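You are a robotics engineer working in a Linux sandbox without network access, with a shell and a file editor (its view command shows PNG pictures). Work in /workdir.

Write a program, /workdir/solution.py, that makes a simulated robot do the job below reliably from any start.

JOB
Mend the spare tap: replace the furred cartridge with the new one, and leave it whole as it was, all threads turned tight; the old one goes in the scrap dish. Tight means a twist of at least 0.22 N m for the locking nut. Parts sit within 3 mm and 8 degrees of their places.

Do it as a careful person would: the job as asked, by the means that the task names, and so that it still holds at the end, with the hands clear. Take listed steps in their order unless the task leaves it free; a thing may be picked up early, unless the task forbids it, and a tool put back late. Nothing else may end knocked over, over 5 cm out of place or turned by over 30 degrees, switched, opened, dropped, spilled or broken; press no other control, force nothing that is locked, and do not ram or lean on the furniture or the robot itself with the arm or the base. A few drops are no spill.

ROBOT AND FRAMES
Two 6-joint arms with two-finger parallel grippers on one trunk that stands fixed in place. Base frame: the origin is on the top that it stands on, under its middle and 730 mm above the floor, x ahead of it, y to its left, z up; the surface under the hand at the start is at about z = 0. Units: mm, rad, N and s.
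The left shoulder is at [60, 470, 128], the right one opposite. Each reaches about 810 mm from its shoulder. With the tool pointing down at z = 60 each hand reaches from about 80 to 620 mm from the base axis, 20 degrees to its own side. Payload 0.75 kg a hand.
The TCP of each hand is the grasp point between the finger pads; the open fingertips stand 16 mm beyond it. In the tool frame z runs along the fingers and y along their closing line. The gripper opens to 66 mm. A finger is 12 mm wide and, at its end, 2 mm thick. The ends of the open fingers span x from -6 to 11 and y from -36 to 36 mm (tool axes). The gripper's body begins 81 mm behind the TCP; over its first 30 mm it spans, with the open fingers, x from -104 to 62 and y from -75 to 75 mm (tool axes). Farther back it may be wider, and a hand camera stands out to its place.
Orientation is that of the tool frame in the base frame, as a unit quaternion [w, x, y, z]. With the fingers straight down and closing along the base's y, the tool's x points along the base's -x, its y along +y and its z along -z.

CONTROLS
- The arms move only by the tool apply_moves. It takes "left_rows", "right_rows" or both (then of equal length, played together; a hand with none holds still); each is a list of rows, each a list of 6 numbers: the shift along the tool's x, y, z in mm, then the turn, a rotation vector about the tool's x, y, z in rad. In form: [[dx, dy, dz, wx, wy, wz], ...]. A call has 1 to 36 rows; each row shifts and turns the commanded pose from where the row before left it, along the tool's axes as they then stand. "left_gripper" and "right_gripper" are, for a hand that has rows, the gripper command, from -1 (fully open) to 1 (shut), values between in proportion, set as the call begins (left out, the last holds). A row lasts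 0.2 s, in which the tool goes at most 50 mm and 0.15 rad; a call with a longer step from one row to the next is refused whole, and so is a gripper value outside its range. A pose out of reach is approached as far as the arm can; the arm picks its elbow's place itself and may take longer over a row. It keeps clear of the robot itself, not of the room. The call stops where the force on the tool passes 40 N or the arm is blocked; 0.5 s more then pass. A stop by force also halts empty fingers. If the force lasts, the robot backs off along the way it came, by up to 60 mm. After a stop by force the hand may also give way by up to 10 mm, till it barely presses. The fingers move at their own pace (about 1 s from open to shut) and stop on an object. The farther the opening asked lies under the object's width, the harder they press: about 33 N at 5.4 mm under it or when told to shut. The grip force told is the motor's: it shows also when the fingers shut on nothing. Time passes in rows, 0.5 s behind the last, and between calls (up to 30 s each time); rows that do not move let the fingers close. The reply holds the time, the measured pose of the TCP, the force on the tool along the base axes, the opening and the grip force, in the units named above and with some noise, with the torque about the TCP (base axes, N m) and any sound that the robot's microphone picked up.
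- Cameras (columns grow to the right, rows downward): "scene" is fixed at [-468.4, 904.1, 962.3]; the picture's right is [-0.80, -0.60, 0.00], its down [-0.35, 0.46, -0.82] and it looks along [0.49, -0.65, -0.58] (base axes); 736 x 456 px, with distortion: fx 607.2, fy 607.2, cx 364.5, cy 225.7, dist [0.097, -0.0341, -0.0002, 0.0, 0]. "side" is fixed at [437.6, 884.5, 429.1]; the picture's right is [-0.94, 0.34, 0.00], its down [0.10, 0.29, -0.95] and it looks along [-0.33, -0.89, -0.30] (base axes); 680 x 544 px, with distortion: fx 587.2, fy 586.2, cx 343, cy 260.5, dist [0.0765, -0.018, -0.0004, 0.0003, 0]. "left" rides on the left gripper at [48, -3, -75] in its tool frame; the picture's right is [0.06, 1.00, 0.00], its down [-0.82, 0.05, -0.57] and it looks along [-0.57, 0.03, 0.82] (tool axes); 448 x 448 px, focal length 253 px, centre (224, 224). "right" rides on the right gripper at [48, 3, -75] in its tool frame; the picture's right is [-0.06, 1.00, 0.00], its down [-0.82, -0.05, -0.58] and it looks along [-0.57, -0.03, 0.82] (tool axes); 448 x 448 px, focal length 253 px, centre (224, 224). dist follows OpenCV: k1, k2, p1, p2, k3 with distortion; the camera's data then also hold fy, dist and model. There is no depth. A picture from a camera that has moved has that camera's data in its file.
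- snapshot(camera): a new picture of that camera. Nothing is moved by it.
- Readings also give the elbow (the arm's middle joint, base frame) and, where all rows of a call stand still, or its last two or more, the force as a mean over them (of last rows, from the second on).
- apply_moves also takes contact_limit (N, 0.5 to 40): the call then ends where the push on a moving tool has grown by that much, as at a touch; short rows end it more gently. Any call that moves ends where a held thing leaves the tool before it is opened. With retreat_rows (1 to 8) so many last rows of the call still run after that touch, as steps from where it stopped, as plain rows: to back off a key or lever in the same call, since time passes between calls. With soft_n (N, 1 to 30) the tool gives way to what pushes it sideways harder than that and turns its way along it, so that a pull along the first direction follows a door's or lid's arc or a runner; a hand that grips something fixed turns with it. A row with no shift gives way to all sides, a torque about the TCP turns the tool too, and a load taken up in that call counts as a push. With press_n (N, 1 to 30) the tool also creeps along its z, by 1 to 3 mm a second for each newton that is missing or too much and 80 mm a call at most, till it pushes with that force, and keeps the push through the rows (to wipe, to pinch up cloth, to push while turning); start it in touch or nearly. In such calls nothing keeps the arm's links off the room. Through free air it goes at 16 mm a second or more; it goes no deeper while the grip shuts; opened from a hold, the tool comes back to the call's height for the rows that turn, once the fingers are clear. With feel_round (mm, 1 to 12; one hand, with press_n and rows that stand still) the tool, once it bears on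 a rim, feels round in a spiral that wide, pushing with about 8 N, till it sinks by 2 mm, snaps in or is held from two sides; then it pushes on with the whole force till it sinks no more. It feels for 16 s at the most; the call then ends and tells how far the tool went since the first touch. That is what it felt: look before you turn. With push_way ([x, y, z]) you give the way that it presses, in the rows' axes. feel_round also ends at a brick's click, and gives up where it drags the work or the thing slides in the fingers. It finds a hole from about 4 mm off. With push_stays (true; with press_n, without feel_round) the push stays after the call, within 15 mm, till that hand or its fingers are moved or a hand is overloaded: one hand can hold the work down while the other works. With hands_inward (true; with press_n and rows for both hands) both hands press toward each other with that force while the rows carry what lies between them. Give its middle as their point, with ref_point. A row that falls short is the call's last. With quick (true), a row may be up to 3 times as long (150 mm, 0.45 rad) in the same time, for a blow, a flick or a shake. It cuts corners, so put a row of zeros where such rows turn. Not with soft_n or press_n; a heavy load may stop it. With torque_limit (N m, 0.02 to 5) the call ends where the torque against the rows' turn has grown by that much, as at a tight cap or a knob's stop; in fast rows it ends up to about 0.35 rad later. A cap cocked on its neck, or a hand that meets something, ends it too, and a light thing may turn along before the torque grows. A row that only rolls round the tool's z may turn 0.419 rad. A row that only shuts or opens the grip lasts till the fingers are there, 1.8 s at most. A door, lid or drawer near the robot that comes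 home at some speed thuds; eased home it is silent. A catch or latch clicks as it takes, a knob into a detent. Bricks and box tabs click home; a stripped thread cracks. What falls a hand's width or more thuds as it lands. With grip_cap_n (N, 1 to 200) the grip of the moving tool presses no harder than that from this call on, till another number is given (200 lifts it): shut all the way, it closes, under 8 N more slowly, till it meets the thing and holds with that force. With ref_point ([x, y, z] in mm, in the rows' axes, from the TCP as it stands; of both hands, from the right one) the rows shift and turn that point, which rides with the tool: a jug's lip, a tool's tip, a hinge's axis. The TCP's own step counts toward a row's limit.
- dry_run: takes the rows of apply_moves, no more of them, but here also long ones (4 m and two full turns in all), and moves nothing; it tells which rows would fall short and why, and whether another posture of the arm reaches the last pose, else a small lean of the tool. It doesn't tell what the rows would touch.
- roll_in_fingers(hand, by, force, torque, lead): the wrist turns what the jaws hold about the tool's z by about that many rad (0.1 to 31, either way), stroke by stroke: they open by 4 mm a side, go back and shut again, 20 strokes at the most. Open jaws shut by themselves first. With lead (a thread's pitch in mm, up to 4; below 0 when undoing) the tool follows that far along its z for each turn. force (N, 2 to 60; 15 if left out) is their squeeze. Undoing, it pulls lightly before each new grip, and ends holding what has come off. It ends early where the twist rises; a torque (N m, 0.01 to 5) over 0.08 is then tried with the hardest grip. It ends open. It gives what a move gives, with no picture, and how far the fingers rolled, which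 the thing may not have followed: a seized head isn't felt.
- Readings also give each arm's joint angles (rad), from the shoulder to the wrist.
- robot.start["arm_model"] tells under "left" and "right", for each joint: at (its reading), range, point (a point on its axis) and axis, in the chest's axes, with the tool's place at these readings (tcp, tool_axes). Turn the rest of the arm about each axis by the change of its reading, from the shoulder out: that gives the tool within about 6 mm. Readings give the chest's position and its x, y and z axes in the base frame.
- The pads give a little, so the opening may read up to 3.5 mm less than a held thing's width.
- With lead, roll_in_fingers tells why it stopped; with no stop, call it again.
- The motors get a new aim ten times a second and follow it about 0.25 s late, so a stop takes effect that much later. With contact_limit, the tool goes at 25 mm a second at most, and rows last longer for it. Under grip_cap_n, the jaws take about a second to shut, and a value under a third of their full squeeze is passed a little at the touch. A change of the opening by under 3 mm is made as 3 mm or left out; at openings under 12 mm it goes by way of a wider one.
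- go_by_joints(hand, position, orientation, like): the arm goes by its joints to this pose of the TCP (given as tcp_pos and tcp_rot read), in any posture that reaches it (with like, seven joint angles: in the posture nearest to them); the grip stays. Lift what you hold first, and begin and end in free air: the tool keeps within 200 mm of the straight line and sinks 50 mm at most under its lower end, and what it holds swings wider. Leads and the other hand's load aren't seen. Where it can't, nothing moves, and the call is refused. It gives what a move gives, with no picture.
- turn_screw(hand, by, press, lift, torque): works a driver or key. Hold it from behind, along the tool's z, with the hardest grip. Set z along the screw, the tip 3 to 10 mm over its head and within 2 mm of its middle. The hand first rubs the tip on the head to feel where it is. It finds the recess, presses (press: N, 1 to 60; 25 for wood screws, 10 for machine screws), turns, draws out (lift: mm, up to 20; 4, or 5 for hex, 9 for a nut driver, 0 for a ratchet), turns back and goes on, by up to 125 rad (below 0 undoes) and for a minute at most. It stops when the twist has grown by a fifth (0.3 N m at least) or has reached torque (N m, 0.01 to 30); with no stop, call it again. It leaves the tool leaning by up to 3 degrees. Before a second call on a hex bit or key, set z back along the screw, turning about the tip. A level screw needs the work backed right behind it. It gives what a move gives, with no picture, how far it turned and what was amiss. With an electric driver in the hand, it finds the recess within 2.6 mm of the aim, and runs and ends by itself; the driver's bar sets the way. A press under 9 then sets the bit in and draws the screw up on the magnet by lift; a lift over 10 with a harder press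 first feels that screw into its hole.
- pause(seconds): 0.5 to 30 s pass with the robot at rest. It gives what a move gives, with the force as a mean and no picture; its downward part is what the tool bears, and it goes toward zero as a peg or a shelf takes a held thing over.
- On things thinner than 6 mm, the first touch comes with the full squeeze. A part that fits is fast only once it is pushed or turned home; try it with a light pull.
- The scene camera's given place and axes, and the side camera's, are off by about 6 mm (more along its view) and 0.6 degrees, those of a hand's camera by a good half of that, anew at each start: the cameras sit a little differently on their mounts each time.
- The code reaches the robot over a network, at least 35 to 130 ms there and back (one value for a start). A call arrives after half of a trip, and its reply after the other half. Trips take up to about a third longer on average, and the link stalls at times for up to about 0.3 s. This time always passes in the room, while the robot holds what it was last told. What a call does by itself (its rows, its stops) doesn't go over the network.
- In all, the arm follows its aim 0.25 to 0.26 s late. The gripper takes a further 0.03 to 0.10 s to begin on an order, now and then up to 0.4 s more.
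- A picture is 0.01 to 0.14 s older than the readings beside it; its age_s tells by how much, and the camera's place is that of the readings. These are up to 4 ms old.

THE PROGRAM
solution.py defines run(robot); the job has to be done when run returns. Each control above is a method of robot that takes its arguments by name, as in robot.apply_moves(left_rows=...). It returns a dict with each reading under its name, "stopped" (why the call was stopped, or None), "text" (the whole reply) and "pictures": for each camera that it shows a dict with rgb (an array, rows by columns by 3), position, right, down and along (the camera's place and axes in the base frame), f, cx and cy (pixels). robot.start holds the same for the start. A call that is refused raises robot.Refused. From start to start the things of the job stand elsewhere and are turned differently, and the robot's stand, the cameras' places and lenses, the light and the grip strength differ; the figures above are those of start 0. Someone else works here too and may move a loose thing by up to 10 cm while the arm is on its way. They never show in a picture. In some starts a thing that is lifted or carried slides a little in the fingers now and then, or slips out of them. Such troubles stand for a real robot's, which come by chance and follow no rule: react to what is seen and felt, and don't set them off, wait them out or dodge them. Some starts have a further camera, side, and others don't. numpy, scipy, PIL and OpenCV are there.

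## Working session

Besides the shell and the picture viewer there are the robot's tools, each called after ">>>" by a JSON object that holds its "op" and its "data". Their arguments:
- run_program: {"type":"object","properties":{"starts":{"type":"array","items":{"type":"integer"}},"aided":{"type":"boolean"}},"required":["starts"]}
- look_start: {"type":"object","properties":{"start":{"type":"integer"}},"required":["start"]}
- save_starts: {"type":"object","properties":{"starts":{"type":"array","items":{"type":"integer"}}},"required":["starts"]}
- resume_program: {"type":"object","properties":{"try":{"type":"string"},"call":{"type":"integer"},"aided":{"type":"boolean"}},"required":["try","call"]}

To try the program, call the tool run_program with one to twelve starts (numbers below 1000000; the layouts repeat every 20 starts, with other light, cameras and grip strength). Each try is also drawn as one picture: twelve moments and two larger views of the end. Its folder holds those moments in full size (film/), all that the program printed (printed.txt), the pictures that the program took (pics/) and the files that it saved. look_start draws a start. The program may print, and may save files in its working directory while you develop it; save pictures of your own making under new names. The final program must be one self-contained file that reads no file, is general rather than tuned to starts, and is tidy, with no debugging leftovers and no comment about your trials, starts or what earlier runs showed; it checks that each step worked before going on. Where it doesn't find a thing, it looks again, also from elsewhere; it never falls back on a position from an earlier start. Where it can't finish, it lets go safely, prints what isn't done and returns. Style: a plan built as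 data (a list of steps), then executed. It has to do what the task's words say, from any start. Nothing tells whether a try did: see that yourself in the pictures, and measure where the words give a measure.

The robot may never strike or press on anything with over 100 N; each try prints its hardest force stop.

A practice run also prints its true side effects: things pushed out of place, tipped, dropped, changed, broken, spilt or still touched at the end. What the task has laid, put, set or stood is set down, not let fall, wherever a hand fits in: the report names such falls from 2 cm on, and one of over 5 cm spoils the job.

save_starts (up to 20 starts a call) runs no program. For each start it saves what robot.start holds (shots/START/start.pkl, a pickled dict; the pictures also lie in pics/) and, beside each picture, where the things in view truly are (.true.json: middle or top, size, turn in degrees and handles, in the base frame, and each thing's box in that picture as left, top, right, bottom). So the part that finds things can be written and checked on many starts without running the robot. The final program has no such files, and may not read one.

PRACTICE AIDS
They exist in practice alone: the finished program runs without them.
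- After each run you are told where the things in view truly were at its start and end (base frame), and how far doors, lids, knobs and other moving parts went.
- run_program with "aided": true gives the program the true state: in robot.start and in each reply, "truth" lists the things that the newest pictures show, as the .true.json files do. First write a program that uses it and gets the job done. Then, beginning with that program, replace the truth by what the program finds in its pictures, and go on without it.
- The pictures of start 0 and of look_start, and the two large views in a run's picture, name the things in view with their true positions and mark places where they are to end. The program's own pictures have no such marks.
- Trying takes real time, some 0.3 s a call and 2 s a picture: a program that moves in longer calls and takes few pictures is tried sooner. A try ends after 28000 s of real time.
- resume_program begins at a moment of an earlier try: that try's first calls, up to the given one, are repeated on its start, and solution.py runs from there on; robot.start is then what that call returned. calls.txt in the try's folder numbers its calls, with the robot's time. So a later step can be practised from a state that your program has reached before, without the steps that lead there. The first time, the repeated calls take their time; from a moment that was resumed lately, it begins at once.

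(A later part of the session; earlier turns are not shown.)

```bash
cd /workdir && cat src/c_survey.py && cat an47.py
```

```text
# ---------------------------------------------------------------- the board and the tap's plate

# Boxes as (x0, x1, y0, y1, z0, z1). The tap's frame has its origin on its axis and y along its spout.
PLATE = (-60.0, 60.0, -75.0, 85.0, 15.0, 28.0)
BOARD = (-125.0, 125.0, -310.0, 310.0, 0.0, 13.5)
BOARD_TOP = 15.0
DISH = (-45.0, 45.0, -55.0, 55.0, 19.0, 37.0)
LEVER_DOTS = np.array([[-3.55, 6.0, 24.0], [3.55, 6.0, 24.0]])
LEVER_SEAT, LEVER_TOP = 161.0, 185.0
WOOD, RED = 0.11, 0.55  # least warmth of the board, and of the dish


def sample(image, pixels, border=cv2.BORDER_REPLICATE):
    pixels = pixels.astype(np.float32)
    return cv2.remap(image, pixels[..., 0], pixels[..., 1], cv2.INTER_LINEAR, borderMode=border)


def warmth(rgb):
    """How much redder than green a colour is: wood is warm, the plate and the table are not."""
    return np.log((rgb[..., 0] + 3.0) / (rgb[..., 1] + 3.0))


def unhidden(shot):
    """Mask of the picture without the hand's own fingers."""
    p, R = shot.arm.pose_at(shot.q)
    camera, mask = shot.camera(), np.ones(shot.rgb.shape[:2], np.uint8)
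    for side in (-1, 1):
        inner = shot.gap / 2 - 1
        corners = [(x, side * (inner + dy), z) for x0, x1, width, z in ((-8, 13, 5, 18), (-22, 24, 34, -50))
                   for x in (x0, x1) for dy in (0, width)]
        cv2.fillConvexPoly(mask, cv2.convexHull(camera.project(p + np.array(corners) @ R.T).astype(np.int32)), 0)
    return mask


def visible(shot, points, mask=None):
    """Which of these points lie within the picture and clear of the fingers."""
    camera, mask = shot.camera(), unhidden(shot) if mask is None else mask
    pixels = camera.project(points)
    inside = (pixels > 3).all(-1) & (pixels < np.array(mask.shape[::-1]) - 4).all(-1)
    inside &= (points - camera.p) @ camera.R[:, 2] > 20
    column, row = np.moveaxis(np.where(inside[..., None], pixels, 0).astype(int), -1, 0)
    return inside & (mask[row, column] > 0)


def find_rectangle(shots, box, limit, polarity, yaw=None):
    """Coarse place (x, y, yaw) of a box whose warmth is over (+1) or under (-1) a limit, unlike its ground's."""
    yaws = radians(np.arange(-90, 90, 2)) if yaw is None else yaw + radians(span(30, 2))
    cell, rim = 3.0, 12.0
    xs, ys = np.arange(-60, 560, cell), np.arange(-600, 600, cell)
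    grid = lattice(xs, ys, [box[5]]).reshape(len(xs), len(ys), 3)
    evidence = np.zeros(grid.shape[:2], np.float32)
    for shot in shots:
        warm = warmth(sample(shot.rgb.astype(np.float32), shot.camera().project(grid)))
        evidence += np.clip((warm - limit) / 0.12, -1, 1) * visible(shot, grid)
    evidence = polarity * np.clip(evidence, -1, 1)
    half = np.array([box[1] - box[0], box[3] - box[2]]) / 2
    steps = span(norm(half + rim), cell)
    offsets = lattice(steps, steps).reshape(len(steps), len(steps), 2)
    best = (-np.inf, None)
    for yaw in yaws:
        beyond = (np.abs(offsets @ rot_z(yaw)[:2, :2]) - half).max(-1)
        inside, outside = (cv2.filter2D(evidence, -1, strip / strip.sum(), borderType=cv2.BORDER_CONSTANT)
                           for strip in ((beyond <= 0) & (beyond > -2 * rim), (beyond > 0) & (beyond < rim)))
        score = np.minimum(inside, -outside) + 0.1 * (inside - outside)
        i, j = np.unravel_index(score.argmax(), score.shape)
        if score[i, j] > best[0]:
            middle = rot_z(yaw) @ [(box[0] + box[1]) / 2, (box[2] + box[3]) / 2, 0]
            best = (score[i, j], np.r_[(grid[i, j] - middle)[:2], yaw])
    dbg("rectangle", best)  #D
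    return best[1] if best[0] > 0.38 else None


def outlines(tap, board, eye):
    """Ends and outward normals of the plate's and the board's outlines, as seen from `eye`."""
    starts, ends, normals = [], [], []
    for (x0, x1, y0, y1, z0, z1), place in ((PLATE, tap), (BOARD, board)):
        corners = placed(place, [(x0, y0, 0), (x1, y0, 0), (x1, y1, 0), (x0, y1, 0)])
        outward = np.array([(0, -1, 0), (1, 0, 0), (0, 1, 0), (-1, 0, 0)]) @ rot_z(place[2]).T
        level = np.where(np.sum((eye - corners) * outward, 1) > 0, z0, z1)[:, None] * UP
        starts.append(corners + level)
        ends.append(np.roll(corners, -1, 0) + level)
        normals.append(outward)
    return np.vstack(starts), np.vstack(ends), np.vstack(normals)


def find_edges(shot, tap, board, reach):
    """Rows of (outline's number, column, row) where wood ends, within `reach` pixels of the outlines."""
    camera, image, mask = shot.camera(), shot.rgb.astype(np.float32), unhidden(shot)
    spots = placed(tap, lattice(span(150, 10), span(250, 10), [BOARD_TOP]))
    warm = warmth(sample(image, camera.project(spots)[None]))[0][visible(shot, spots, mask)]
    wood = np.median(warm[warm > WOOD]) if (warm > WOOD).any() else 0.3
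    across, found = np.arange(-reach - 5, reach + 5.01, 0.5), [np.zeros((0, 3))]
    for number, (a, b, outward) in enumerate(zip(*outlines(tap, board, camera.p))):
        on_plate = number < 4
        points = a + np.arange(5, norm(b - a) - 4, 3 if on_plate else 6)[:, None] * unit(b - a)
        points = points[visible(shot, points, mask)]
        if not len(points):
            continue
        pixels = camera.project(points)
        along = unit(camera.project(points + unit(b - a)) - pixels)
        normal = np.c_[along[:, 1], -along[:, 0]]
        to_wood = camera.project(points + (outward if on_plate else -outward)) - pixels
        normal *= np.sign(np.sum(to_wood * normal, 1))[:, None]
        lines = pixels[:, None] + across[:, None] * normal[:, None]
        profile = np.mean([sample(image, lines + k * along[:, None]) for k in (-1.5, -0.5, 0.5, 1.5)], 0)
        rise = gaussian_filter1d(profile[..., 0] - profile[..., 1], 2.0, axis=1, order=1)
        smooth = gaussian_filter1d(profile, 2.0, axis=1)
        warm = warmth(smooth) - wood
        cold = (warm < -0.17) & (warm > -0.75) & (smooth[..., 1] < 245) & (sample(mask, lines) > 0)
        valid = np.roll(np.abs(warm) < 0.16, -7, 1) & np.roll(cold, 7, 1)
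        valid[:, :10] = valid[:, -10:] = False
        rows, k = np.arange(len(points)), np.where(valid, rise, 0).argmax(1)
        before, peak, after = rise[rows, k - 1], rise[rows, k], rise[rows, k + 1]
        good = valid[rows, k] & (peak > 0.6) & (peak >= before) & (peak >= after)
        shift = across[k] + 0.25 * (before - after) / np.minimum(before - 2 * peak + after, -1e-6)
        found.append(np.c_[np.full(len(points), number), pixels + shift[:, None] * normal][good])
    return np.vstack(found)


def edge_misses(camera, tap, board, edges):
    a, b, _ = outlines(tap, board, camera.p)
    lines = np.cross(a - camera.p, b - camera.p) @ camera.R
    lines = (lines / norm(lines[:, :2], axis=1, keepdims=True))[edges[:, 0].astype(int)]
    return np.sum(lines[:, :2] * (edges[:, 1:] - camera.centre), 1) + lines[:, 2] * camera.f


def find_dots(shot, near, reach, axis=UP):
    """Pixels of the lever's red and blue dot within `reach` mm of the point `near`, or None."""
    camera = shot.camera()
    scale = camera.f / ((near - camera.p) @ camera.R[:, 2])
    image = cv2.GaussianBlur(shot.rgb.astype(np.float32), (0, 0), 0.7)
    size = int(8 * scale) | 1
    found = []
    for own, others in ((0, [1, 2]), (2, [0, 1])):
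        tint = image[..., own] - image[..., others].max(-1)
        tint = cv2.morphologyEx(np.maximum(tint, -10), cv2.MORPH_TOPHAT, np.ones((size, size), np.uint8))
        count, labels, stats, centres = cv2.connectedComponentsWithStats((tint > 28).astype(np.uint8))
        blobs = []
        for k in range(1, count):
            area = stats[k, 4]
            if 3 < area / scale ** 2 < 45 and area > 0.5 * stats[k, 2] * stats[k, 3] \
                    and norm(centres[k] - camera.project(near)) < reach * scale:
                inside = cv2.dilate((labels == k).astype(np.uint8), np.ones((5, 5))) > 0
                weight = np.clip(tint[inside] - 0.3 * tint[inside].max(), 0, None)
                blobs.append((tint[inside].max(), weight @ np.argwhere(inside)[:, ::-1] / weight.sum()))
        found.append(blobs)
    pairs = [(min(r, b), np.array([red, blue])) for r, red in found[0] for b, blue in found[1]
             if 5.5 < norm(np.subtract(*camera.on_plane([red, blue], near, axis))) < 9]
    return max(pairs, key=lambda pair: pair[0])[1] if pairs else None


class Survey:
    """Fits the arms' errors, and the places of the tap and the board, to the edges in pictures."""
    ERROR_SIGMA = np.array([0.015, 0.01, 0.01, 0.05, 0.03, 0.03] + [3.0] * 3 + [0.006] * 3 + [3.0, 3.0, 2.0])
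    FREE = np.array([30.0, 30.0, 0.1])

    def __init__(self, tap):
        self.tap, self.board = tap, np.array([-1e4, 0, 0])  # the board stays out of sight till it is found
        self.views = []

    def add(self, shot):
        """Refine the fit by a picture of the whole tap. Tells whether that picture fits well."""
        view = {"shot": shot, "dots": find_dots(shot, at_height(self.tap, LEVER_TOP), 45)}
        self.views.append(view)
        for reach in (40, 20, 8, 3):
            view["edges"] = find_edges(shot, self.tap, self.board, reach)
            self.fit(shot.arm, max(0.3, reach / 10))
        misses = np.abs(edge_misses(shot.camera(), self.tap, self.board, view["edges"]))
        dots = shot.camera().project(placed(self.tap, LEVER_DOTS + LEVER_SEAT * UP))
        dbg("survey", len(misses), (view["edges"][:, 0] < 4).sum(), "med %.2f" % np.median(misses), None if view["dots"] is None else (shot.camera().project(placed(self.tap, LEVER_DOTS + LEVER_SEAT * UP)) - view["dots"]).ravel(), "dq", np.degrees(shot.arm.errors[:6]), shot.arm.errors[6:9], np.degrees(shot.arm.errors[9:12]), shot.arm.errors[12:], "tap", self.tap * [1, 1, 57.3], self.board * [1, 1, 57.3])  #D
        if (misses < 0.6).sum() < 30 or view["dots"] is not None and np.abs(dots - view["dots"]).max() > 5:
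            self.views.pop()
            self.fit(shot.arm, 0.3)
            return False
        return True

    def add_board(self):
        """Find the board in the pictures so far, and take its edges into the fit."""
        shots = [view["shot"] for view in self.views]
        board = find_rectangle(shots, BOARD, WOOD / 2, 1)
        if board is None:
            raise Trouble("the board is not to be seen")
        self.board = board
        for reach in (20, 8, 3):
            for view in self.views:
                view["edges"] = find_edges(view["shot"], self.tap, self.board, reach)
            self.fit(shots[0].arm, max(0.3, reach / 10))
        dbg("board", self.board * [1, 1, 57.3], self.tap * [1, 1, 57.3])  #D

    def follow(self, shot):
        """Place the tap anew by its plate's edges in one picture. Tells whether they showed clearly enough."""
        camera, tap = shot.camera(), self.tap
        for reach in (12, 3):
            edges = find_edges(shot, tap, self.board, reach)
            edges = edges[edges[:, 0] < 4]
            tap = robust_fit(lambda x: (edge_misses(camera, x, self.board, edges), 0.1),
                             tap, self.tap, np.array([3, 3, 0.03]), reach / 8)
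        dbg("follow", len(edges), (np.abs(edge_misses(camera, tap, self.board, edges)) < 1).sum(), (tap - self.tap) * [1, 1, 57.3])  #D
        clear = (np.abs(edge_misses(camera, tap, self.board, edges)) < 1).sum() >= 20
        if clear:
            self.tap = tap
        return clear

    def fit(self, arm, scale):
        """The first arm's pictures place the tap and the board; the other arm is fitted to those."""
        views = [view for view in self.views if view["shot"].arm is arm]
        first = len(views) == len(self.views)

        def misses(x):
            found, weights = [np.zeros(0)], [np.zeros(0)]
            for view in views:
                camera = view["shot"].camera(x[:15])
                found.append(edge_misses(camera, x[15:18], x[18:], view["edges"]))
                weights.append(np.full(len(view["edges"]), 0.1))
                if view["dots"] is not None:
                    dots = camera.project(placed(x[15:18], LEVER_DOTS + LEVER_SEAT * UP))
                    found.append((dots - view["dots"]).ravel())
                    weights.append(np.full(4, 0.5))
            return np.concatenate(found), np.concatenate(weights)

        places = np.r_[self.tap, self.board]
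        sigma = np.r_[self.ERROR_SIGMA, np.tile(self.FREE, 2) * (1 if first else 1e-5)]
        x = robust_fit(misses, np.r_[arm.errors, places], np.r_[np.zeros(15), places], sigma, scale)
        arm.errors, self.tap, self.board = x[:15], x[15:18], x[18:]


from off import *
import re,sys
np.set_printoptions(precision=1)
mode=sys.argv[1]
def fit_joint(self, arm, scale):
    arms=list(dict.fromkeys([view["shot"].arm for view in self.views]+[arm]))
    def misses(x):
        found, weights = [np.zeros(0)], [np.zeros(0)]
        for view in self.views:
            camera = view["shot"].camera(x[6:].reshape(-1,15)[arms.index(view["shot"].arm)])
            found.append(edge_misses(camera, x[:3], x[3:6], view["edges"]))
            weights.append(np.full(len(view["edges"]), 0.1))
            if view["dots"] is not None:
                dots = camera.project(placed(x[:3], LEVER_DOTS + LEVER_SEAT * UP))
                found.append((dots - view["dots"]).ravel())
                weights.append(np.full(4, 0.5))
        return np.concatenate(found), np.concatenate(weights)
    places = np.r_[self.tap, self.board]
    sigma = np.r_[np.tile(self.FREE, 2), np.tile(self.ERROR_SIGMA,len(arms))]
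    x = robust_fit(misses, np.concatenate([places]+[a.errors for a in arms]), np.r_[places,np.zeros(15*len(arms))], sigma, scale)
    self.tap, self.board = x[:3], x[3:6]
    for a,e in zip(arms,x[6:].reshape(-1,15)): a.errors=e
if mode!='old':
    Survey.fit=fit_joint
    Survey.ERROR_SIGMA=np.array(eval(sys.argv[2]))
seen=set()
for run in sorted(glob.glob('runs/04[12]_start*'))[::-1]:
    st=int(run.split('start')[1])
    if st%20 in seen: continue
    seen.add(st%20)
    arms,shots,D=load(run[5:]); t0=time.process_time()
    for a in arms.values(): a.errors=np.zeros(15)
    k=[s.tag for s in shots].index('survey'); s0=shots[k-1]
    point=at_height(D['tap'],LEVER_TOP); red,blue=s0.camera().on_plane(find_dots(s0,point,250),point)
    S=Survey(np.r_[(red - rot_z(heading(blue - red)) @ LEVER_DOTS[0])[:2], heading(blue - red)]); S.add(s0)
    good=[S.add(s) for s in shots[k:k+7]]; S.add_board(); good+=[S.add(s) for s in shots[k+7:k+14]]
    true=np.array([s.truth for s in shots if 'dome cover' in s.truth][0]['dome cover']['centre'][:2])
    dres=[np.abs(v['shot'].camera().project(placed(S.tap,LEVER_DOTS+LEVER_SEAT*UP))-v['dots']).max() for v in S.views if v['dots'] is not None]
    print(st,'good',sum(good),'tap err',np.r_[S.tap[:2]-true,np.degrees(S.tap[2])],'dots max %.1f mean %.1f'%(max(dres),np.mean(dres)),'q0',np.degrees([a.errors[0] for a in arms.values()]),'base',arms['left'].errors[12:],arms['right'].errors[12:],'%.0fs'%(time.process_time()-t0),flush=True)
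```

```bash
cd /workdir && cat src/a_base.py src/b_arm.py && cat build.py sm.sh
```

```text
"""Mend the spare tap: strip it, swap its cartridge and build it up again.

Lengths are in mm and angles in rad. The hands' cameras first calibrate the arms on the edges of
the board and of the tap's base plate; every part is then looked at before it is gripped or fitted.
"""
from dataclasses import dataclass
from functools import cache
from itertools import islice, product, repeat

import cv2
import numpy as np
from numpy import pi, radians
from numpy.linalg import norm
from scipy.ndimage import gaussian_filter1d
from scipy.spatial.distance import cdist
from scipy.spatial.transform import Rotation

UP = np.array([0.0, 0.0, 1.0])


class Trouble(Exception):
    """An action did not come out as it should."""


# ---------------------------------------------------------------- geometry

def expm(turn):
    return cv2.Rodrigues(np.asarray(turn, float))[0]


def logm(R):
    return Rotation.from_matrix(R).as_rotvec()


def rot_z(angle):
    return expm(angle * UP)


def down(yaw):
    """The tool pointing straight down, its camera looking along the heading `yaw`."""
    return rot_z(yaw) @ np.diag([-1.0, 1.0, -1.0])


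def wrap(angle):
    return (angle + pi) % (2 * pi) - pi


def unit(v):
    return v / np.maximum(norm(v, axis=-1, keepdims=True), 1e-9)


def heading(v):
    return np.arctan2(v[1], v[0])


def at_height(p, z):
    return np.array([p[0], p[1], z], float)


def nearest_rotation(M):
    u, _, v = np.linalg.svd(M)
    return u @ v


def frames(axes, toward):
    """Orientations whose z is `axes` and whose x points to the side of `toward`."""
    x = unit(toward - axes * np.sum(toward * axes, -1, keepdims=True))
    return np.stack([x, np.cross(axes, x), axes], -1)


def placed(place, points):
    """Points of a thing that stands at place = (x, y, yaw), in the base frame."""
    return np.asarray(points, float) @ rot_z(place[2]).T + at_height(place, 0)


def span(reach, step):
    return np.arange(-int(reach / step), int(reach / step) + 1) * step


def lattice(*axes):
    return np.stack(np.meshgrid(*axes, indexing="ij"), -1).reshape(-1, len(axes))


def robust_fit(misses, x, mean, sigma, scale, rounds=6):
    """Least squares with a Cauchy loss and a Gaussian prior; misses(x) gives residuals, weights."""
    x, eye = np.array(x, float), np.eye(len(x))
    for _ in range(rounds):
        r, weight = misses(x)
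        J = np.array([(misses(x + 1e-3 * sigma * e)[0] - r) / 1e-3 for e in eye]).T
        d = np.zeros(len(x))
        for _ in range(6):
            w = weight / (scale ** 2 + (r + J @ d) ** 2)
            d = -np.linalg.solve(J.T @ (J * w[:, None]) + eye, J.T @ (w * r) + (x - mean) / sigma)
        x += d * sigma
        if np.abs(J @ d).max(initial=0) < 0.05:
            break
    return x


# ---------------------------------------------------------------- the arms

JOINTS = [0, 1, 3, 4, 5, 6]
FINGERTIPS = 16.0
ELBOW_LIMIT = -500.0  # least y of an elbow: a wall stands beside the right shoulder
BACK_LIMIT, TURN_LIMIT = 30.0, 140.0  # least x of a hand, and of one that turns: the mast stands at x = 0
FINGER_TINT = np.array([1.04, 1.0, 0.93])
CAMERA_MOUNTS = {"left": ([48.0, -2.8, -74.7], [-0.48996, -0.46196, 1.45941]),
                 "right": ([48.0, 2.8, -74.7], [-0.46880, -0.49822, 1.57424])}


class Chain:
    """Forward and inverse kinematics of one arm."""

    def __init__(self, model, chest):
        self.rest = np.array(model["at"])[JOINTS]
        self.points = np.array(model["point"])[JOINTS] + chest
        self.axes = unit(np.array(model["axis"])[JOINTS])
        self.range = np.array(model["range"])[JOINTS]
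        self.tcp = np.array(model["tcp"]) + chest
        self.tool = nearest_rotation(np.array(model["tool_axes"]).T)

    def state(self, q):
        """The tool's position and orientation, and the joints' axes and points."""
        R, t, axes, points = np.eye(3), np.zeros(3), [], []
        for axis, point, turn in zip(self.axes, self.points, q - self.rest):
            axes.append(R @ axis)
            points.append(R @ point + t)
            M = expm(axes[-1] * turn)
            R, t = M @ R, M @ (t - points[-1]) + points[-1]
        return R @ self.tcp + t, R @ self.tool, np.array(axes), np.array(points)

    def pose(self, q):
        return self.state(q)[:2]

    def linearised(self, q):
        p, R, axes, points = self.state(q)
        return p, R, np.vstack([np.cross(axes, p - points).T, axes.T])

    def joints(self, p, R, seed):
        """The joint angles near `seed` for a pose, and whether they reach it."""
        q = np.array(seed, float)
        offset = self.pose(q)[1].T @ R
        q[5] += np.arctan2(offset[1, 0], offset[0, 0]) * np.sign(self.axes[5] @ self.tool[:, 2])
        for _ in range(40):
            at, turned, J = self.linearised(q)
            miss = np.r_[p - at, 200 * logm(R @ turned.T)]
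            if norm(miss) < 2e-3:
                break
            J[3:] *= 200
            d = np.linalg.solve(J.T @ J + np.eye(6), J.T @ miss)
            q += d * min(1, 0.3 / np.abs(d).max())
            q[2] = max(q[2], 0.02)
        q[5] = wrap(q[5])
        return q, norm(miss) < 0.1


@dataclass(eq=False)
class Camera:
    p: np.ndarray
    R: np.ndarray
    f: float
    centre: np.ndarray

    def project(self, points):
        d = (np.asarray(points, float) - self.p) @ self.R
        return d[..., :2] / np.maximum(d[..., 2:], 1) * self.f + self.centre

    def ray(self, pixels):
        xy = (np.asarray(pixels, float) - self.centre) / self.f
        return np.concatenate([xy, np.ones_like(xy[..., :1])], -1) @ self.R.T

    def on_plane(self, pixels, point, normal=UP):
        d = self.ray(pixels)
        return self.p + d * ((point - self.p) @ normal / (d @ normal))[..., None]


@dataclass(eq=False)
class Shot:
    """A picture of a hand's camera, with the joint angles and the opening at which it was taken."""
    arm: "Arm"
    rgb: np.ndarray
    f: float
    centre: np.ndarray
    q: np.ndarray
    gap: float

    def camera(self, errors=None):
        errors = self.arm.errors if errors is None else errors
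        p, R = self.arm.pose_at(self.q, errors)
        seat, turn = self.arm.mount
        return Camera(p + R @ (seat + errors[6:9]), R @ expm(errors[9:12]) @ turn, self.f, self.centre)


class Arm:
    """One arm, steered in calibrated coordinates with its joints' sag and friction fed forward.

    errors holds six joint offsets, the camera's shift and turn on its mount, and the base's shift.
    lag holds each joint's sag and half its dead band, both learnt while the arm moves.
    grasp holds the foot and the orientation of the held part, in the tool frame.
    hang is how far the fingers, or the part that they hold, may reach under the TCP.
    ajar is the opening from which the fingers were last shut.
    """
    SAG = np.array([0, -18, -7, 0, 1, 0]) * 1e-3
    SAG_RANGE = 0.05  # a joint that lags by more is held up, and must not be pushed ever harder
    BAND = np.array([2.6, 17, 7.5, 2.4, 3.5, 2.3]) * 1e-3
    STILL = np.array([0.6, 0.6, 0.8, 2, 1.5, 2]) * 1e-3
    OPENING = 66.0

    def __init__(self, robot, name):
        self.robot, self.name = robot, name
        chest = np.round(robot.start["chest position"][2]) * UP
        self.chain = Chain(robot.start["arm_model"][name], chest)
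        self.shoulder = self.chain.points[1]
        self.mount = np.array(CAMERA_MOUNTS[name][0]), expm(CAMERA_MOUNTS[name][1])
        self.errors = np.zeros(15)
        self.bias, self.biases, self.casts = np.zeros(6), [], []
        self.lag = np.c_[self.SAG, self.BAND]
        self.doubt = np.array([np.diag([b / 2 + 1e-3, b / 4 + 5e-4]) ** 2 for b in self.BAND])
        self.heard = ""
        self.held, self.grasp, self.hang = None, None, FINGERTIPS
        self.ajar = self.OPENING
        self.read(robot.start)
        self.aim = self.chain.pose(self.q)

    def read(self, reply):
        """Take in a reply; the joint angles are sharpened with the tool's reported pose."""
        w, x, y, z = reply[self.name + "_tcp_rot"]
        q = np.array(reply[self.name + "_joint angles"])[JOINTS]
        p, R, J = self.chain.linearised(q)
        weight = np.repeat([1 / 0.15, 1 / 8e-4], 3)
        turn = logm(Rotation.from_quat([x, y, z, w]).as_matrix() @ R.T)
        miss, J = np.r_[reply[self.name + "_tcp_pos"] - p, turn] * weight, J * weight[:, None]
        self.q = q + self.bias + np.linalg.solve(J.T @ J + np.eye(6) / 7e-4 ** 2, J.T @ miss)
        self.force = np.array(reply[self.name + "_ft_force"])
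        self.twist = reply[self.name + "_moment"][2]
        self.gap = reply[self.name + "_finger_gap"]
        self.heard += str(reply.get("heard") or "")
        self.time = reply["time"]  #D
        if reply.get("heard"): dbg("   heard", reply["heard"], reply["time"])  #D

    def pose_at(self, q, errors=None):
        errors = self.errors if errors is None else errors
        p, R = self.chain.pose(q + errors[:6])
        return p + errors[12:], R

    @property
    def p(self):
        return self.pose_at(self.q)[0]

    @property
    def R(self):
        return self.pose_at(self.q)[1]

    def hold(self, part, tcp, grip, hang):
        """Note that a part is held, with the tool's pose given in that part's frame."""
        self.held, self.grasp, self.hang = part, (-tcp @ grip, grip.T), hang
        part.where = "hand"

    def release(self, gap):
        self.held, self.hang = None, FINGERTIPS
        self.open_to(gap)

    def holding(self, foot, R):
        """The tool's pose that brings the held part to a pose."""
        tool = R @ self.grasp[1].T
        return foot - tool @ self.grasp[0], tool

    def solve(self, p, R, seed=None):
        """Joint angles for a pose, or None where it is out of reach."""
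        seed = self.q if seed is None else seed
        q, reached = self.chain.joints(p - self.errors[12:], R, seed + self.errors[:6])
        q -= self.errors[:6]
        low, high = self.chain.range.T
        return q if reached and (q > low + 0.04).all() and (q < high - 0.04).all() else None

    def elbow_room(self, q):
        return self.chain.state(q)[3][2, 1] - ELBOW_LIMIT

    def solve_near(self, p, R, seed=None):
        """As `solve`, with the pose moved away from the shoulder as far as keeps the elbow off the wall."""
        q = self.solve(p, R, seed)
        if q is None or self.elbow_room(q) >= 0:
            return q
        return self.solve(p - 2 * self.elbow_room(q) * unit(at_height(p - self.shoulder, 0)), R, seed)

    def home(self, z):
        return at_height(self.shoulder, z) + [250, -80 * np.sign(self.shoulder[1]), 0]

    def within_reach(self, p, R):
        """The pose, drawn toward the hand's home as far as the arm needs."""
        for at in np.linspace(p, self.home(p[2]), 30):
            q = self.solve_near(at, R)
            if q is not None:
                return self.pose_at(q)
        return self.home(p[2]), down(0)

    def ease(self, p, R, exact=True):
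        """How easily a pose is reached: 1 with elbow and wrist well bent, 0 or less at a limit."""
        q = self.solve(p, R)
        if q is None or abs(q[5]) > self.chain.range[5, 1] - 0.1 or p[0] < BACK_LIMIT:
            return -1.0
        wall = self.elbow_room(q) + 35 * (not exact)
        return min((q[2] - 0.4) / 0.35, (2.8 - q[2]) / 0.2, (q[4] - 0.3) / 0.4, wall / 15, 1.0)

    def send(self, rows, **options):
        try:
            reply = self.robot.apply_moves(**{self.name + "_rows": rows}, **options)
        except self.robot.Refused as refusal:
            raise Trouble(f"a move was refused: {refusal}") from refusal
        self.read(reply)
        stopped = reply["stopped"]
        if stopped:
            dbg("STOP", stopped, self.time)  #D
            self.aim = self.chain.pose(self.q - self.bias)
            if "torque_limit" not in options or "torque" not in stopped:
                raise Trouble(stopped)
        return bool(stopped)

    def play(self, aims, **options):
        """Lead the motors through a list of joint aims. True if a torque limit cut that short."""
        poses = [self.aim]
        for q in aims:
            (p0, R0), (p, R) = poses[-1], self.chain.pose(q)
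            turn = logm(R0.T @ R)
            n = int(max(norm(p - p0) / 48, norm(turn) / 0.145)) + 1
            poses += [(p0 + (p - p0) * k / n, R0 @ expm(turn * k / n)) for k in range(1, n + 1)]
        rows = [np.r_[R0.T @ (p - p0), logm(R0.T @ R)].tolist() for (p0, R0), (p, R) in zip(poses, poses[1:])]
        for first in range(0, len(rows), 36):
            self.aim = poses[min(first + 36, len(rows))]
            if self.send(rows[first:first + 36], **options):
                return True
        return False

    def path(self, start, p, R, pace, turn_pace=0.13):
        """Joint angles from the posture `start` to a pose, along a line that bends only to keep the elbow in."""
        goal = self.solve_near(p, R, start)
        if goal is None:
            raise Trouble("a pose is out of reach")
        (p0, R0), (p, R) = self.pose_at(start), self.pose_at(goal)
        turn = max(norm(logm(R @ R0.T)), abs(goal[5] - start[5]))
        n = int(max(norm(p - p0) / pace, turn / turn_pace)) + 1
        shares = np.arange(1, n) / n
        if norm(p - p0) / n > 8:
            shares = np.r_[shares, 1 - 0.4 / n, 1 - 0.12 / n]
        postures = []
        for share in shares:
            seed = start + share * (goal - start)
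            q = self.solve_near(p0 + share * (p - p0), self.pose_at(seed)[1], seed)
            postures.append(seed if q is None else q)
        return postures + [goal]

    def step(self, p, R, pace=30, via=(), learn=True):
        """One move along straight lines, each joint leaning into its friction. Gives the pose that was aimed at."""
        postures = [self.q]
        for pose in (*via, (p, R)):
            postures += self.path(postures[-1], *pose, pace)
        anchor, way, aims = self.q.copy(), np.zeros(6), []
        for q in postures[1:]:
            moving = np.abs(q - anchor) > self.STILL
            way[moving], anchor[moving] = np.sign(q - anchor)[moving], q[moving]
            aims.append(q + self.lag[:, 0] + way * self.lag[:, 1])
        self.play(aims + aims[-1:] * 2 + [postures[-1] + self.lag[:, 0]])
        distance = np.abs(postures[-1] - postures[0])[1:5].sum()
        log_step(self, postures, aims, way, learn)  #D
        for j, doubt in enumerate(self.doubt):
            doubt += np.diag([(1.3 * distance * self.BAND[j]) ** 2 + 1e-7, 1e-8])
            if way[j] and learn:
                H = np.array([1, way[j]])
                gain = doubt @ H / (H @ doubt @ H + 1.2e-3 ** 2)
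                self.lag[j] += gain * (aims[-1][j] - self.q[j] - H @ self.lag[j])
                doubt -= np.outer(gain, H @ doubt)
                excess = self.lag[j, 1] - np.clip(self.lag[j, 1], 0.7 * self.BAND[j], 1.4 * self.BAND[j])
                self.lag[j] += excess * np.array([way[j], -1])
        self.lag[:, 0] = self.SAG + np.clip(self.lag[:, 0] - self.SAG, -self.SAG_RANGE, self.SAG_RANGE)
        return self.pose_at(postures[-1])

    def go(self, p, R, within=3.0, pace=30, via=()):
        """Move through free air to a pose, correcting till it is met. Height counts for half."""
        for leeway in (25, 20, 15, 12, 10):
            (p, R), via = self.step(p, R, pace, via), ()
            miss = norm((p - self.p) * [1, 1, 0.5])
            dbg(self.name[0], "t", self.time, "lee", leeway, "to", p, "e", p - self.p, np.degrees(logm(R @ self.R.T)), "F", self.force, "gap", self.gap)  #D
            if miss > within + leeway:
                raise Trouble(f"the {self.name} hand is held up")
            if miss < within and norm(logm(R @ self.R.T)) < 0.01 * within:
                return

    def bear(self, give):
        """Bear up or down as a spring would that is stretched by `give` mm; 0 makes the arm limp."""
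        lever = self.chain.linearised(self.q)[2][2]
        friction = np.clip(lever / 100, -1, 1) * self.lag[:, 1] * np.clip(give / 2, -1, 1)
        push = friction + give * lever / (lever @ lever)
        shares = (0.3, 0.6, 0.85, 1, 1) if abs(give) > 2 else (1,)
        self.play([self.q + self.lag[:, 0] + share * push for share in shares])
        dbg("bear", give, "at", self.p, "F", self.force, "gap", self.gap)  #D

    def roll(self, angle, pace=0.4, **options):
        """Roll the tool, counterclockwise as seen from above. True if a torque limit ended that."""
        n = int(abs(angle) / pace) + 1
        for rows in np.array_split(np.arange(n), n // 37 + 1):
            self.aim = self.aim[0], self.aim[1] @ rot_z(-angle * len(rows) / n)
            if self.send([[0.0] * 5 + [-angle / n]] * len(rows), **options):
                return True
        return False

    def open_to(self, gap):
        self.ajar = gap or self.ajar
        self.send([[0.0] * 6] * 2, **{self.name + "_gripper": 1 - 2 * min(gap / self.OPENING, 1)})

    def shut(self):
        self.open_to(0)
        dbg("shut", self.gap, "p", self.p, "F", self.force)  #D

    def balanced(self, rgb):
        """A picture freed of the camera's colour cast, which shows on the fingers in its lower corners."""
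        fingers = np.hstack([rgb[-60:, :50], rgb[-60:, -50:]]).mean((0, 1)) + 1
        self.casts.append(fingers / fingers[1] / FINGER_TINT)
        return np.minimum(rgb / np.median(self.casts, axis=0) + 0.5, 255).astype(np.uint8)

    def look(self):
        """A picture. Its camera's place, which is steadier than the readings, trims their bias."""
        reply = self.robot.snapshot(camera=self.name)
        picture = reply["pictures"][self.name]
        R = nearest_rotation(np.c_[picture["right"], picture["down"], picture["along"]]) @ self.mount[1].T
        q = self.chain.joints(picture["position"] - R @ self.mount[0], R, self.q)[0]
        self.biases.append(q - self.q + self.bias)
        change = np.median(self.biases, axis=0) - self.bias
        self.bias, self.q = self.bias + change, self.q + change
        self.lag[:, 0] -= change
        centre = np.array([picture["cx"], picture["cy"]]) - 0.5
        shot = Shot(self, self.balanced(picture["rgb"]), picture["f"], centre, q, self.gap)
        log_shot(shot, reply)  #D
        return shot


import sys,glob,re
src=''.join(open(f).read() for f in sorted(glob.glob('/workdir/src/[a-y]_*.py')))
mode=sys.argv[1] if len(sys.argv)>1 else 'dev'
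if mode=='final':
    out=''.join(l for l in src.splitlines(True) if not l.rstrip().endswith('#D'))
    open('/workdir/solution.py','w').write(out.rstrip()+'\n')
else:
    head='import sys; sys.path.insert(0,"/workdir")\nfrom dev import *\n'
    open('/workdir/prog.py','w').write(head+src)
    tail=open(sys.argv[2]).read() if len(sys.argv)>2 else ''
    open('/workdir/solution.py','w').write('import sys; sys.path.insert(0,"/workdir")\nfrom prog import *\nimport prog\n'+tail)
#!/bin/bash
# margins of a dev run
for r in runs/$1_start*; do awk -v r=${r#runs/} '/^TROUBLE/{t++} /^STIR/{s++} /^STOP.*40 N/{f++} /NO SNAP/{n++} /^tighten/{if($2>m)m=$2} /^RETRIEVE/{v++} /^ROUTE/{ro++} END{printf "%s troubles %d stir %d 40N %d nosnap %d twist %.2f retrieve %d routes %d\n",r,t,s,f,n,m,v,ro}' $r/dbg.txt; done
grep -h "^POSE" runs/$1_start*/dbg.txt | awk -F'|' '{split($1,a," "); n=split($2,b," "); name=b[1]; sc=(b[2] ~ /^[0-9]/)?b[2]:b[3]; k=a[3]" "name; if(!(k in m)||sc<m[k])m[k]=sc} END{for(k in m) if(m[k]<0.4) printf "%s %s; ",k,m[k]; print ""}'
```

```bash
cd /workdir && grep -n "survey\.\|Survey\|\.fit(" src/*.py | grep -v "^src/c_survey" ; cat src/f_bench.py
```

```text
src/f_bench.py:50:        return at_height(self.survey.tap, z)
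src/f_bench.py:62:        for place, box, z in ((self.survey.board, BOARD, BOARD_TOP), (self.survey.tap, PLATE, PLATE[5]),
src/f_bench.py:70:            found += [(self.survey.board, *step) for step in LEAFLET]
src/f_bench.py:72:            found += [(self.survey.tap, *body) for body in (((0, 0, 0, 0, 0, self.tap_top()), 27), SPOUT, (PLATE, 0))]
src/f_bench.py:97:        near_tap = self.survey is None or norm(np.linspace(a[:2], b[:2], 30) - self.survey.tap[:2], axis=1).min() < 170
src/f_bench.py:162:        yaw = self.survey.tap[2]
src/f_bench.py:169:            spots = placed(self.survey.board, lattice(np.arange(-90, 76, 15), span(240, 10), [BOARD_TOP]))
src/g_job.py:30:        self.survey = Survey(place)
src/g_job.py:31:        self.survey.add(shot)
src/g_job.py:38:                good += self.survey.add(arm.look())
src/g_job.py:42:                self.survey.add_board()
src/g_job.py:52:        places = placed(self.survey.board, lattice(span(260, 4), span(400, 4), [0]))
src/g_job.py:72:                part.foot, part.R = self.on_axis(part.foot[2]), rot_z(self.survey.tap[2])
src/g_job.py:204:        points = list(placed(self.survey.board, WIDE_VIEWS))
src/g_job.py:206:            yield from (view["shot"] for view in self.survey.views[::-1])
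src/g_job.py:228:        place = self.seek("tap", self.survey.tap, PLATE, WOOD, -1, self.survey.tap[2])
src/g_job.py:229:        moved = norm((place - self.survey.tap) * [1, 1, 90]) > 7
src/g_job.py:230:        dbg("plate", (place - self.survey.tap) * [1, 1, 57.3])  #D
src/g_job.py:232:            self.survey.tap = place
src/g_job.py:233:            self.survey.follow(self.busy[0].look())
src/g_job.py:290:        leeway = 3.5 if self.survey.follow(shot) else np.inf  # a top that lies farther off the plate's axis is cocked
src/g_job.py:293:            pose = sight.pose(stack[0], self.on_axis(stack[0].foot[2]), rot_z(self.survey.tap[2]), (5, 5, 0, 0))
src/g_job.py:298:        dbg("tap", self.survey.tap * [1, 1, 57.3], None if pose is None else pose[0] - self.on_axis(0))  #D
src/g_job.py:299:        if pose is not None and norm((pose[0] - self.survey.tap)[:2]) < leeway:
src/g_job.py:300:            self.survey.tap = at_height(pose[0], self.survey.tap[2])
src/g_job.py:306:            pose = (self.on_axis(0), rot_z(self.survey.tap[2])) if self.sight_tap(shot) else None
src/g_job.py:463:            return rot_z(self.survey.tap[2])
src/g_job.py:479:                self.survey.tap = (self.survey.tap + at_height(neck, self.survey.tap[2])) / 2
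# ---------------------------------------------------------------- what stands where

# An obstacle is a box and a margin round it, at a place.
MAST = [((0, 0, 0, 0, 0, 95), 45), ((0, 0, 0, 0, 0, 1000), 23)]
SPOUT = ((0, 0, 0, 115, 50, 115), 14)
DISH_WALLS = [((*wall, 0, DISH[5]), 3)
              for wall in ((-43, 43, -53, -53), (-43, 43, 53, 53), (-43, -43, -53, 53), (43, 43, -53, 53))]
LEAFLET = [((160 + z / 1.8, 400, -80, 600, 0, z + 45), 0) for z in range(0, 230, 45)]  # it leans back behind the board
# The way from a fallen part: how far back along the tool, and how far up from there.
FETCH_WAY = [(0, 0), (25, 0), (50, 0), (50, 35), (50, 70), (50, 105)]
FETCH_PLAY = 12.0
FROM_ABOVE = -np.cos(radians(40))  # a hand that leans less than this on a part can stand it up by itself
MEETING_PLACES = [(x, y, z) for x in (270, 200) for y in (0, 90, -90) for z in (340, 400)]


def hand_points(gap):
    """Points on the hand's outside, in the tool frame."""
    fingers = [(x * (1 + (16 - z) / 100), side * (gap / 2 + 3 + 0.42 * (16 - z)), z)
               for x in (-7, 11) for side in (-1, 1) for z in (16, 0, -20, -40, -60, -80)]
    palm = lattice((-24, 24), (-40, -15, 15, 40), (-55,))
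    body = lattice(np.linspace(-104, 62, 7), np.linspace(-75, 75, 7), (-81,))
    camera = lattice((40, 75), (-22, 22), (-65,))
    return np.vstack([fingers, palm, body, camera])


def beside(points, place, box):
    """How far points lie from a box, as seen from above."""
    x, y, _ = ((points - at_height(place, 0)) @ rot_z(place[2])).T
    return np.hypot(x - np.clip(x, *box[:2]), y - np.clip(y, *box[2:4]))


def clearance(points, obstacles, from_above=False):
    """How far each point lies from the nearest obstacle."""
    least, z = np.inf, points[:, 2]
    for place, box, margin in obstacles:
        aside = beside(points, place, box) - margin
        least = np.minimum(least, aside if from_above else np.max([aside, z - box[5], box[4] - z], 0))
    return least


class Bench:
    """What is known of the things' places, and which hand can take a part from one to another."""

    def __init__(self, arms):
        self.arms = arms
        self.parts = make_parts()
        self.survey = self.dish = None

    def on_axis(self, z):
        return at_height(self.survey.tap, z)

    def stack(self, but=None):
        """The parts on the tap, the uppermost first."""
        return [part for part in self.parts.values() if part.where == "tap" and part is not but]

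    def tap_top(self, but=None):
        return max([NECK_TOP] + [part.foot[2] + part.height for part in self.stack(but)])

    def grounded(self, points):
        """The points, each put down on what lies under it."""
        points = np.array(points) * [1, 1, 0]
        for place, box, z in ((self.survey.board, BOARD, BOARD_TOP), (self.survey.tap, PLATE, PLATE[5]),
                              (self.dish, DISH, DISH[4])):
            points[beside(points, place, box) == 0, 2] = z
        return points

    def obstacles(self, but=None, tap=True):
        found = [((0, 0, 0), *piece) for piece in MAST]
        if self.survey is not None:
            found += [(self.survey.board, *step) for step in LEAFLET]
        if tap:
            found += [(self.survey.tap, *body) for body in (((0, 0, 0, 0, 0, self.tap_top()), 27), SPOUT, (PLATE, 0))]
        if self.dish is not None:
            found += [(self.dish, *wall) for wall in DISH_WALLS]
        for part in self.parts.values():
            if part is not but and part.where in ("board", "dish"):
                place, top = at_height(part.foot, part.yaw), part.foot[2] + part.height
                found += [(place, (0, 0, 0, 0, 0, top), part.radius), (place, (0, 0, 0, part.handle, 0, top), 12)]
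        return found

    def resting_poses(self, part, places):
        """The middles and axes of the ways in which a part can rest at these places, the tap included."""
        ways = [(UP, part.height / 2)] + [(rot_z(turn)[:, 0], part.radius) for turn in np.arange(16) * pi / 8]
        if part.joint != "key":
            ways.append((-UP, part.height / 2))
        ground = self.grounded(places)
        ground = ground[clearance(ground + 12 * UP, self.obstacles(part)) > 0]
        middles = [ground + height * UP for _, height in ways]
        axes = [np.tile(axis, (len(ground), 1)) for axis, _ in ways]
        if norm((places - self.on_axis(0))[:, :2], axis=1).min() < 5:
            middles += [self.on_axis(part.seat + part.height / 2 + rise) for rise in range(0, 50, 4)]
            axes += [UP for _ in range(0, 50, 4)]
        return np.vstack(middles), np.vstack(axes)

    def travel_height(self, a, b, hang, but=None):
        """The height at which the TCP may go from a to b with something that hangs so far under it."""
        near_tap = self.survey is None or norm(np.linspace(a[:2], b[:2], 30) - self.survey.tap[:2], axis=1).min() < 170
        return (self.tap_top(but) if near_tap else 115.0) + hang + 14

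    @staticmethod
    def room(arm, p, R, obstacles, gap=Arm.OPENING):
        """How easily a hand takes a pose: 1 with room and reach to spare, 0 or less not at all."""
        return min(clearance(p + hand_points(gap) @ R.T, obstacles).min() / 12, arm.ease(p, R))

    def way_room(self, arm, p, R, obstacles, gap=Arm.OPENING, hang=FINGERTIPS):
        """As `room`, for a pose and the way up from it, which slants where the arm's reach ends."""
        room = self.room(arm, p, R, obstacles, gap)
        if room <= 0:
            return room
        aloft = at_height(p, self.travel_height(p, p, hang))
        top = arm.within_reach(aloft, R)[0]
        points = (np.linspace(p, top, 6)[:, None] + hand_points(gap) @ R.T).reshape(-1, 3)
        ease = max(arm.ease(aloft, R, exact=False), 0.6 - norm(top - aloft) / 200)
        return min(room, clearance(points, obstacles).min() / 12, ease)

    def ease(self, arm, part, foot, R, where):
        """How easily the tool, turned as R, gets at a part that stands at `foot`, on the scale of `room`."""
        p, obstacles = foot + part.hold * UP, self.obstacles(part, tap=where != "tap")
        if where == "board":
            ease = self.way_room(arm, p, R, obstacles, part.opening, part.hold)
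        else:
            aloft = at_height(p, self.travel_height(p, p, part.hold, part))
            ease = min(self.room(arm, p, R, obstacles, part.opening), arm.ease(aloft, R, exact=False))
        return min(ease, arm.ease(foot + (part.height + 30) * UP, R))

    def holds(self, part):
        return [(arm, grip) for grip in part.grips for arm in self.arms]

    def route(self, part, goal):
        """The hand, its grip on the part, and where, at which place and how turned it will leave the part.

        Where no grip serves at both ends, the part is first put down within reach of a better one.
        Gives None if no usual grip gets at it.
        """
        def first_ease(hold):
            return self.ease(hold[0], part, part.foot, part.R @ hold[1], part.where)

        holds, best, route = self.holds(part), 0, None
        for rank, hold in enumerate(holds):
            ease = first_ease(hold) - 0.005 * rank
            if ease > best + 0.05:
                last_ease, foot, yaw = self.end_pose([hold], part, goal)
                if min(ease, last_ease) > best:
                    best, route = min(ease, last_ease), (*hold, goal, foot, yaw)
        if best < 0.2 and goal != "board":
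            first = max(holds + [(arm, rot_z(pi) @ grip) for arm, grip in holds], key=first_ease)
            ease, foot, yaw = self.relay(first, part)
            if min(ease, first_ease(first)) > best + 0.1:
                route = (*first, "board", foot, yaw)
        dbg("ease", best, route and first_ease(route[:2]))  #D
        return route if route and (part.where == "tap" or first_ease(route[:2]) > 0.25) else None

    def relay(self, first, part):
        """As `end_pose`, for a place on the board from which the part is easily taken on to where it belongs."""
        ease, second = max(((self.end_pose([hold], part, part.goal)[0], hold) for hold in self.holds(part)),
                           key=lambda option: option[0])
        last_ease, foot, yaw = self.end_pose([first, second], part, "board")
        return min(ease, last_ease), foot, yaw

    def ends(self, holds, part, goal):
        """The places and yaws in which a part may be left at a goal, each with the most ease that it allows."""
        yaw = self.survey.tap[2]
        if goal == "tap":
            yield 1, self.on_axis(part.seat), yaw
        elif goal == "dish":
            yield from ((1, at_height(self.dish, DISH[4]), part.yaw + turn) for turn in radians(ANY_SIDE))
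        else:
            obstacles = self.obstacles(part) + [(self.dish, DISH, 0)]
            spots = placed(self.survey.board, lattice(np.arange(-90, 76, 15), span(240, 10), [BOARD_TOP]))
            reach = cdist(spots, [arm.shoulder for arm, _ in holds]).max(1)
            spots = spots[np.argsort(norm(spots - self.on_axis(0), axis=1) + 0.5 * reach)]
            for turn in radians(ALL_ROUND):
                free = np.min([clearance(spots + along * rot_z(yaw + turn)[:, 1], obstacles, from_above=True)
                               for along in np.linspace(0, part.handle, 4)], 0) - part.radius
                yield from zip(np.minimum(free / 35, 0.5 if turn else 1), spots, repeat(yaw + turn))

    def end_pose(self, holds, part, goal):
        """The ease, place and yaw of the easiest pose in which each of these holds can leave a part at its goal."""
        best = (0, None, None)
        for ease, foot, yaw in self.ends(holds, part, goal):
            for arm, grip in holds:
                if ease > best[0] + 0.05:
                    ease = min(ease, self.ease(arm, part, foot, rot_z(yaw) @ grip, goal))
            if ease > best[0] + 0.05:
                best = ease, foot, yaw
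            if ease > 0.9:
                break
        return best

    def any_grip(self, part):
        """How to take up a part however it lies: the hand, its TCP and orientation in the part's frame, the width."""
        obstacles, options = self.obstacles(part), []
        for tcp, grip, width in part.catches():
            R = part.R @ grip
            if R[2, 2] > -0.64 or abs(R[2, 1]) > 0.45:
                continue
            p = part.foot + part.R @ tcp
            way = p + np.array([-back * R[:, 2] + up * UP for back, up in FETCH_WAY])
            points = (way[:, None] + hand_points(width + FETCH_PLAY) @ R.T).reshape(-1, 3)
            room = min(clearance(points, obstacles).min() / 8, (points - self.grounded(points))[:, 2].min() / 3,
                       1 if grip[2, 2] < FROM_ABOVE else self.second_grip(part, tcp, grip)[0], 1)
            for arm in self.arms if room > 0 else ():
                ease = min(room, arm.ease(p, R), arm.ease(way[2], R))
                if ease > 0:
                    options.append((ease + 0.3 * R[2, 2] ** 2 + width / 100, arm, tcp, grip, width))
        if not options:
            raise Trouble(f"the {part.name} is out of reach")
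        dbg("any grip", len(options), max(o[0] for o in options))  #D
        return max(options, key=lambda option: option[0])[1:]

    @staticmethod
    def second_grip(part, tcp, grip):
        """The room that is left for the other hand on a part that is held so, and that hand's best grip."""
        hand = hand_points(part.opening)
        hand = hand[hand[:, 2] < -30]
        options = []
        for other in grips(part.sides) + (grips((-90, 90), 20) + grips((-90, 90), -20) if part.handle else []):
            parallel = abs(other[:, 1] @ grip[:, 1])
            apart = cdist(tcp + hand @ grip.T, part.hold * UP + hand @ other.T).min() if parallel < 0.55 else 0
            options.append((min(apart / 25 - 0.6, 1) - parallel / 5, other))
        return max(options, key=lambda option: option[0])

    def meeting(self, giver, taker, grip):
        """The pose in the air at which both hands get at the held part most easily, the taker by this grip."""
        part, own = giver.held, giver.grasp[1].T
        across = unit(own[:, 2] - grip[:, 2])
        ahead = np.cross(across, own[:, 1])
        local = frames(across, ahead * np.copysign(1, ahead @ own[:, 2]))
        world = frames(unit(taker.shoulder - giver.shoulder), -UP)
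        obstacles, options = self.obstacles(), []
        for middle, swing, tip in product(MEETING_PLACES, radians((0, 25, -25)), radians(range(-90, 91, 30))):
            R = rot_z(swing) @ world @ rot_z(tip) @ local.T
            foot = middle - R[:, 2] * part.height / 2
            ease = self.room(giver, *giver.holding(foot, R), obstacles)
            for height in (part.hold, part.height + 70):
                ease = min(ease, self.room(taker, foot + height * R[:, 2], R @ grip, obstacles)) if ease > 0 else 0
            options.append((ease - 0.1 * abs(tip), foot, R))
            if options[-1][0] > 0.9:
                break
        ease, foot, R = max(options, key=lambda option: option[0])
        dbg("meeting", ease, foot, R[:, 2] * 10)  #D
        if ease <= 0:
            raise Trouble(f"the hands cannot meet at the {part.name}")
        return foot, R
```

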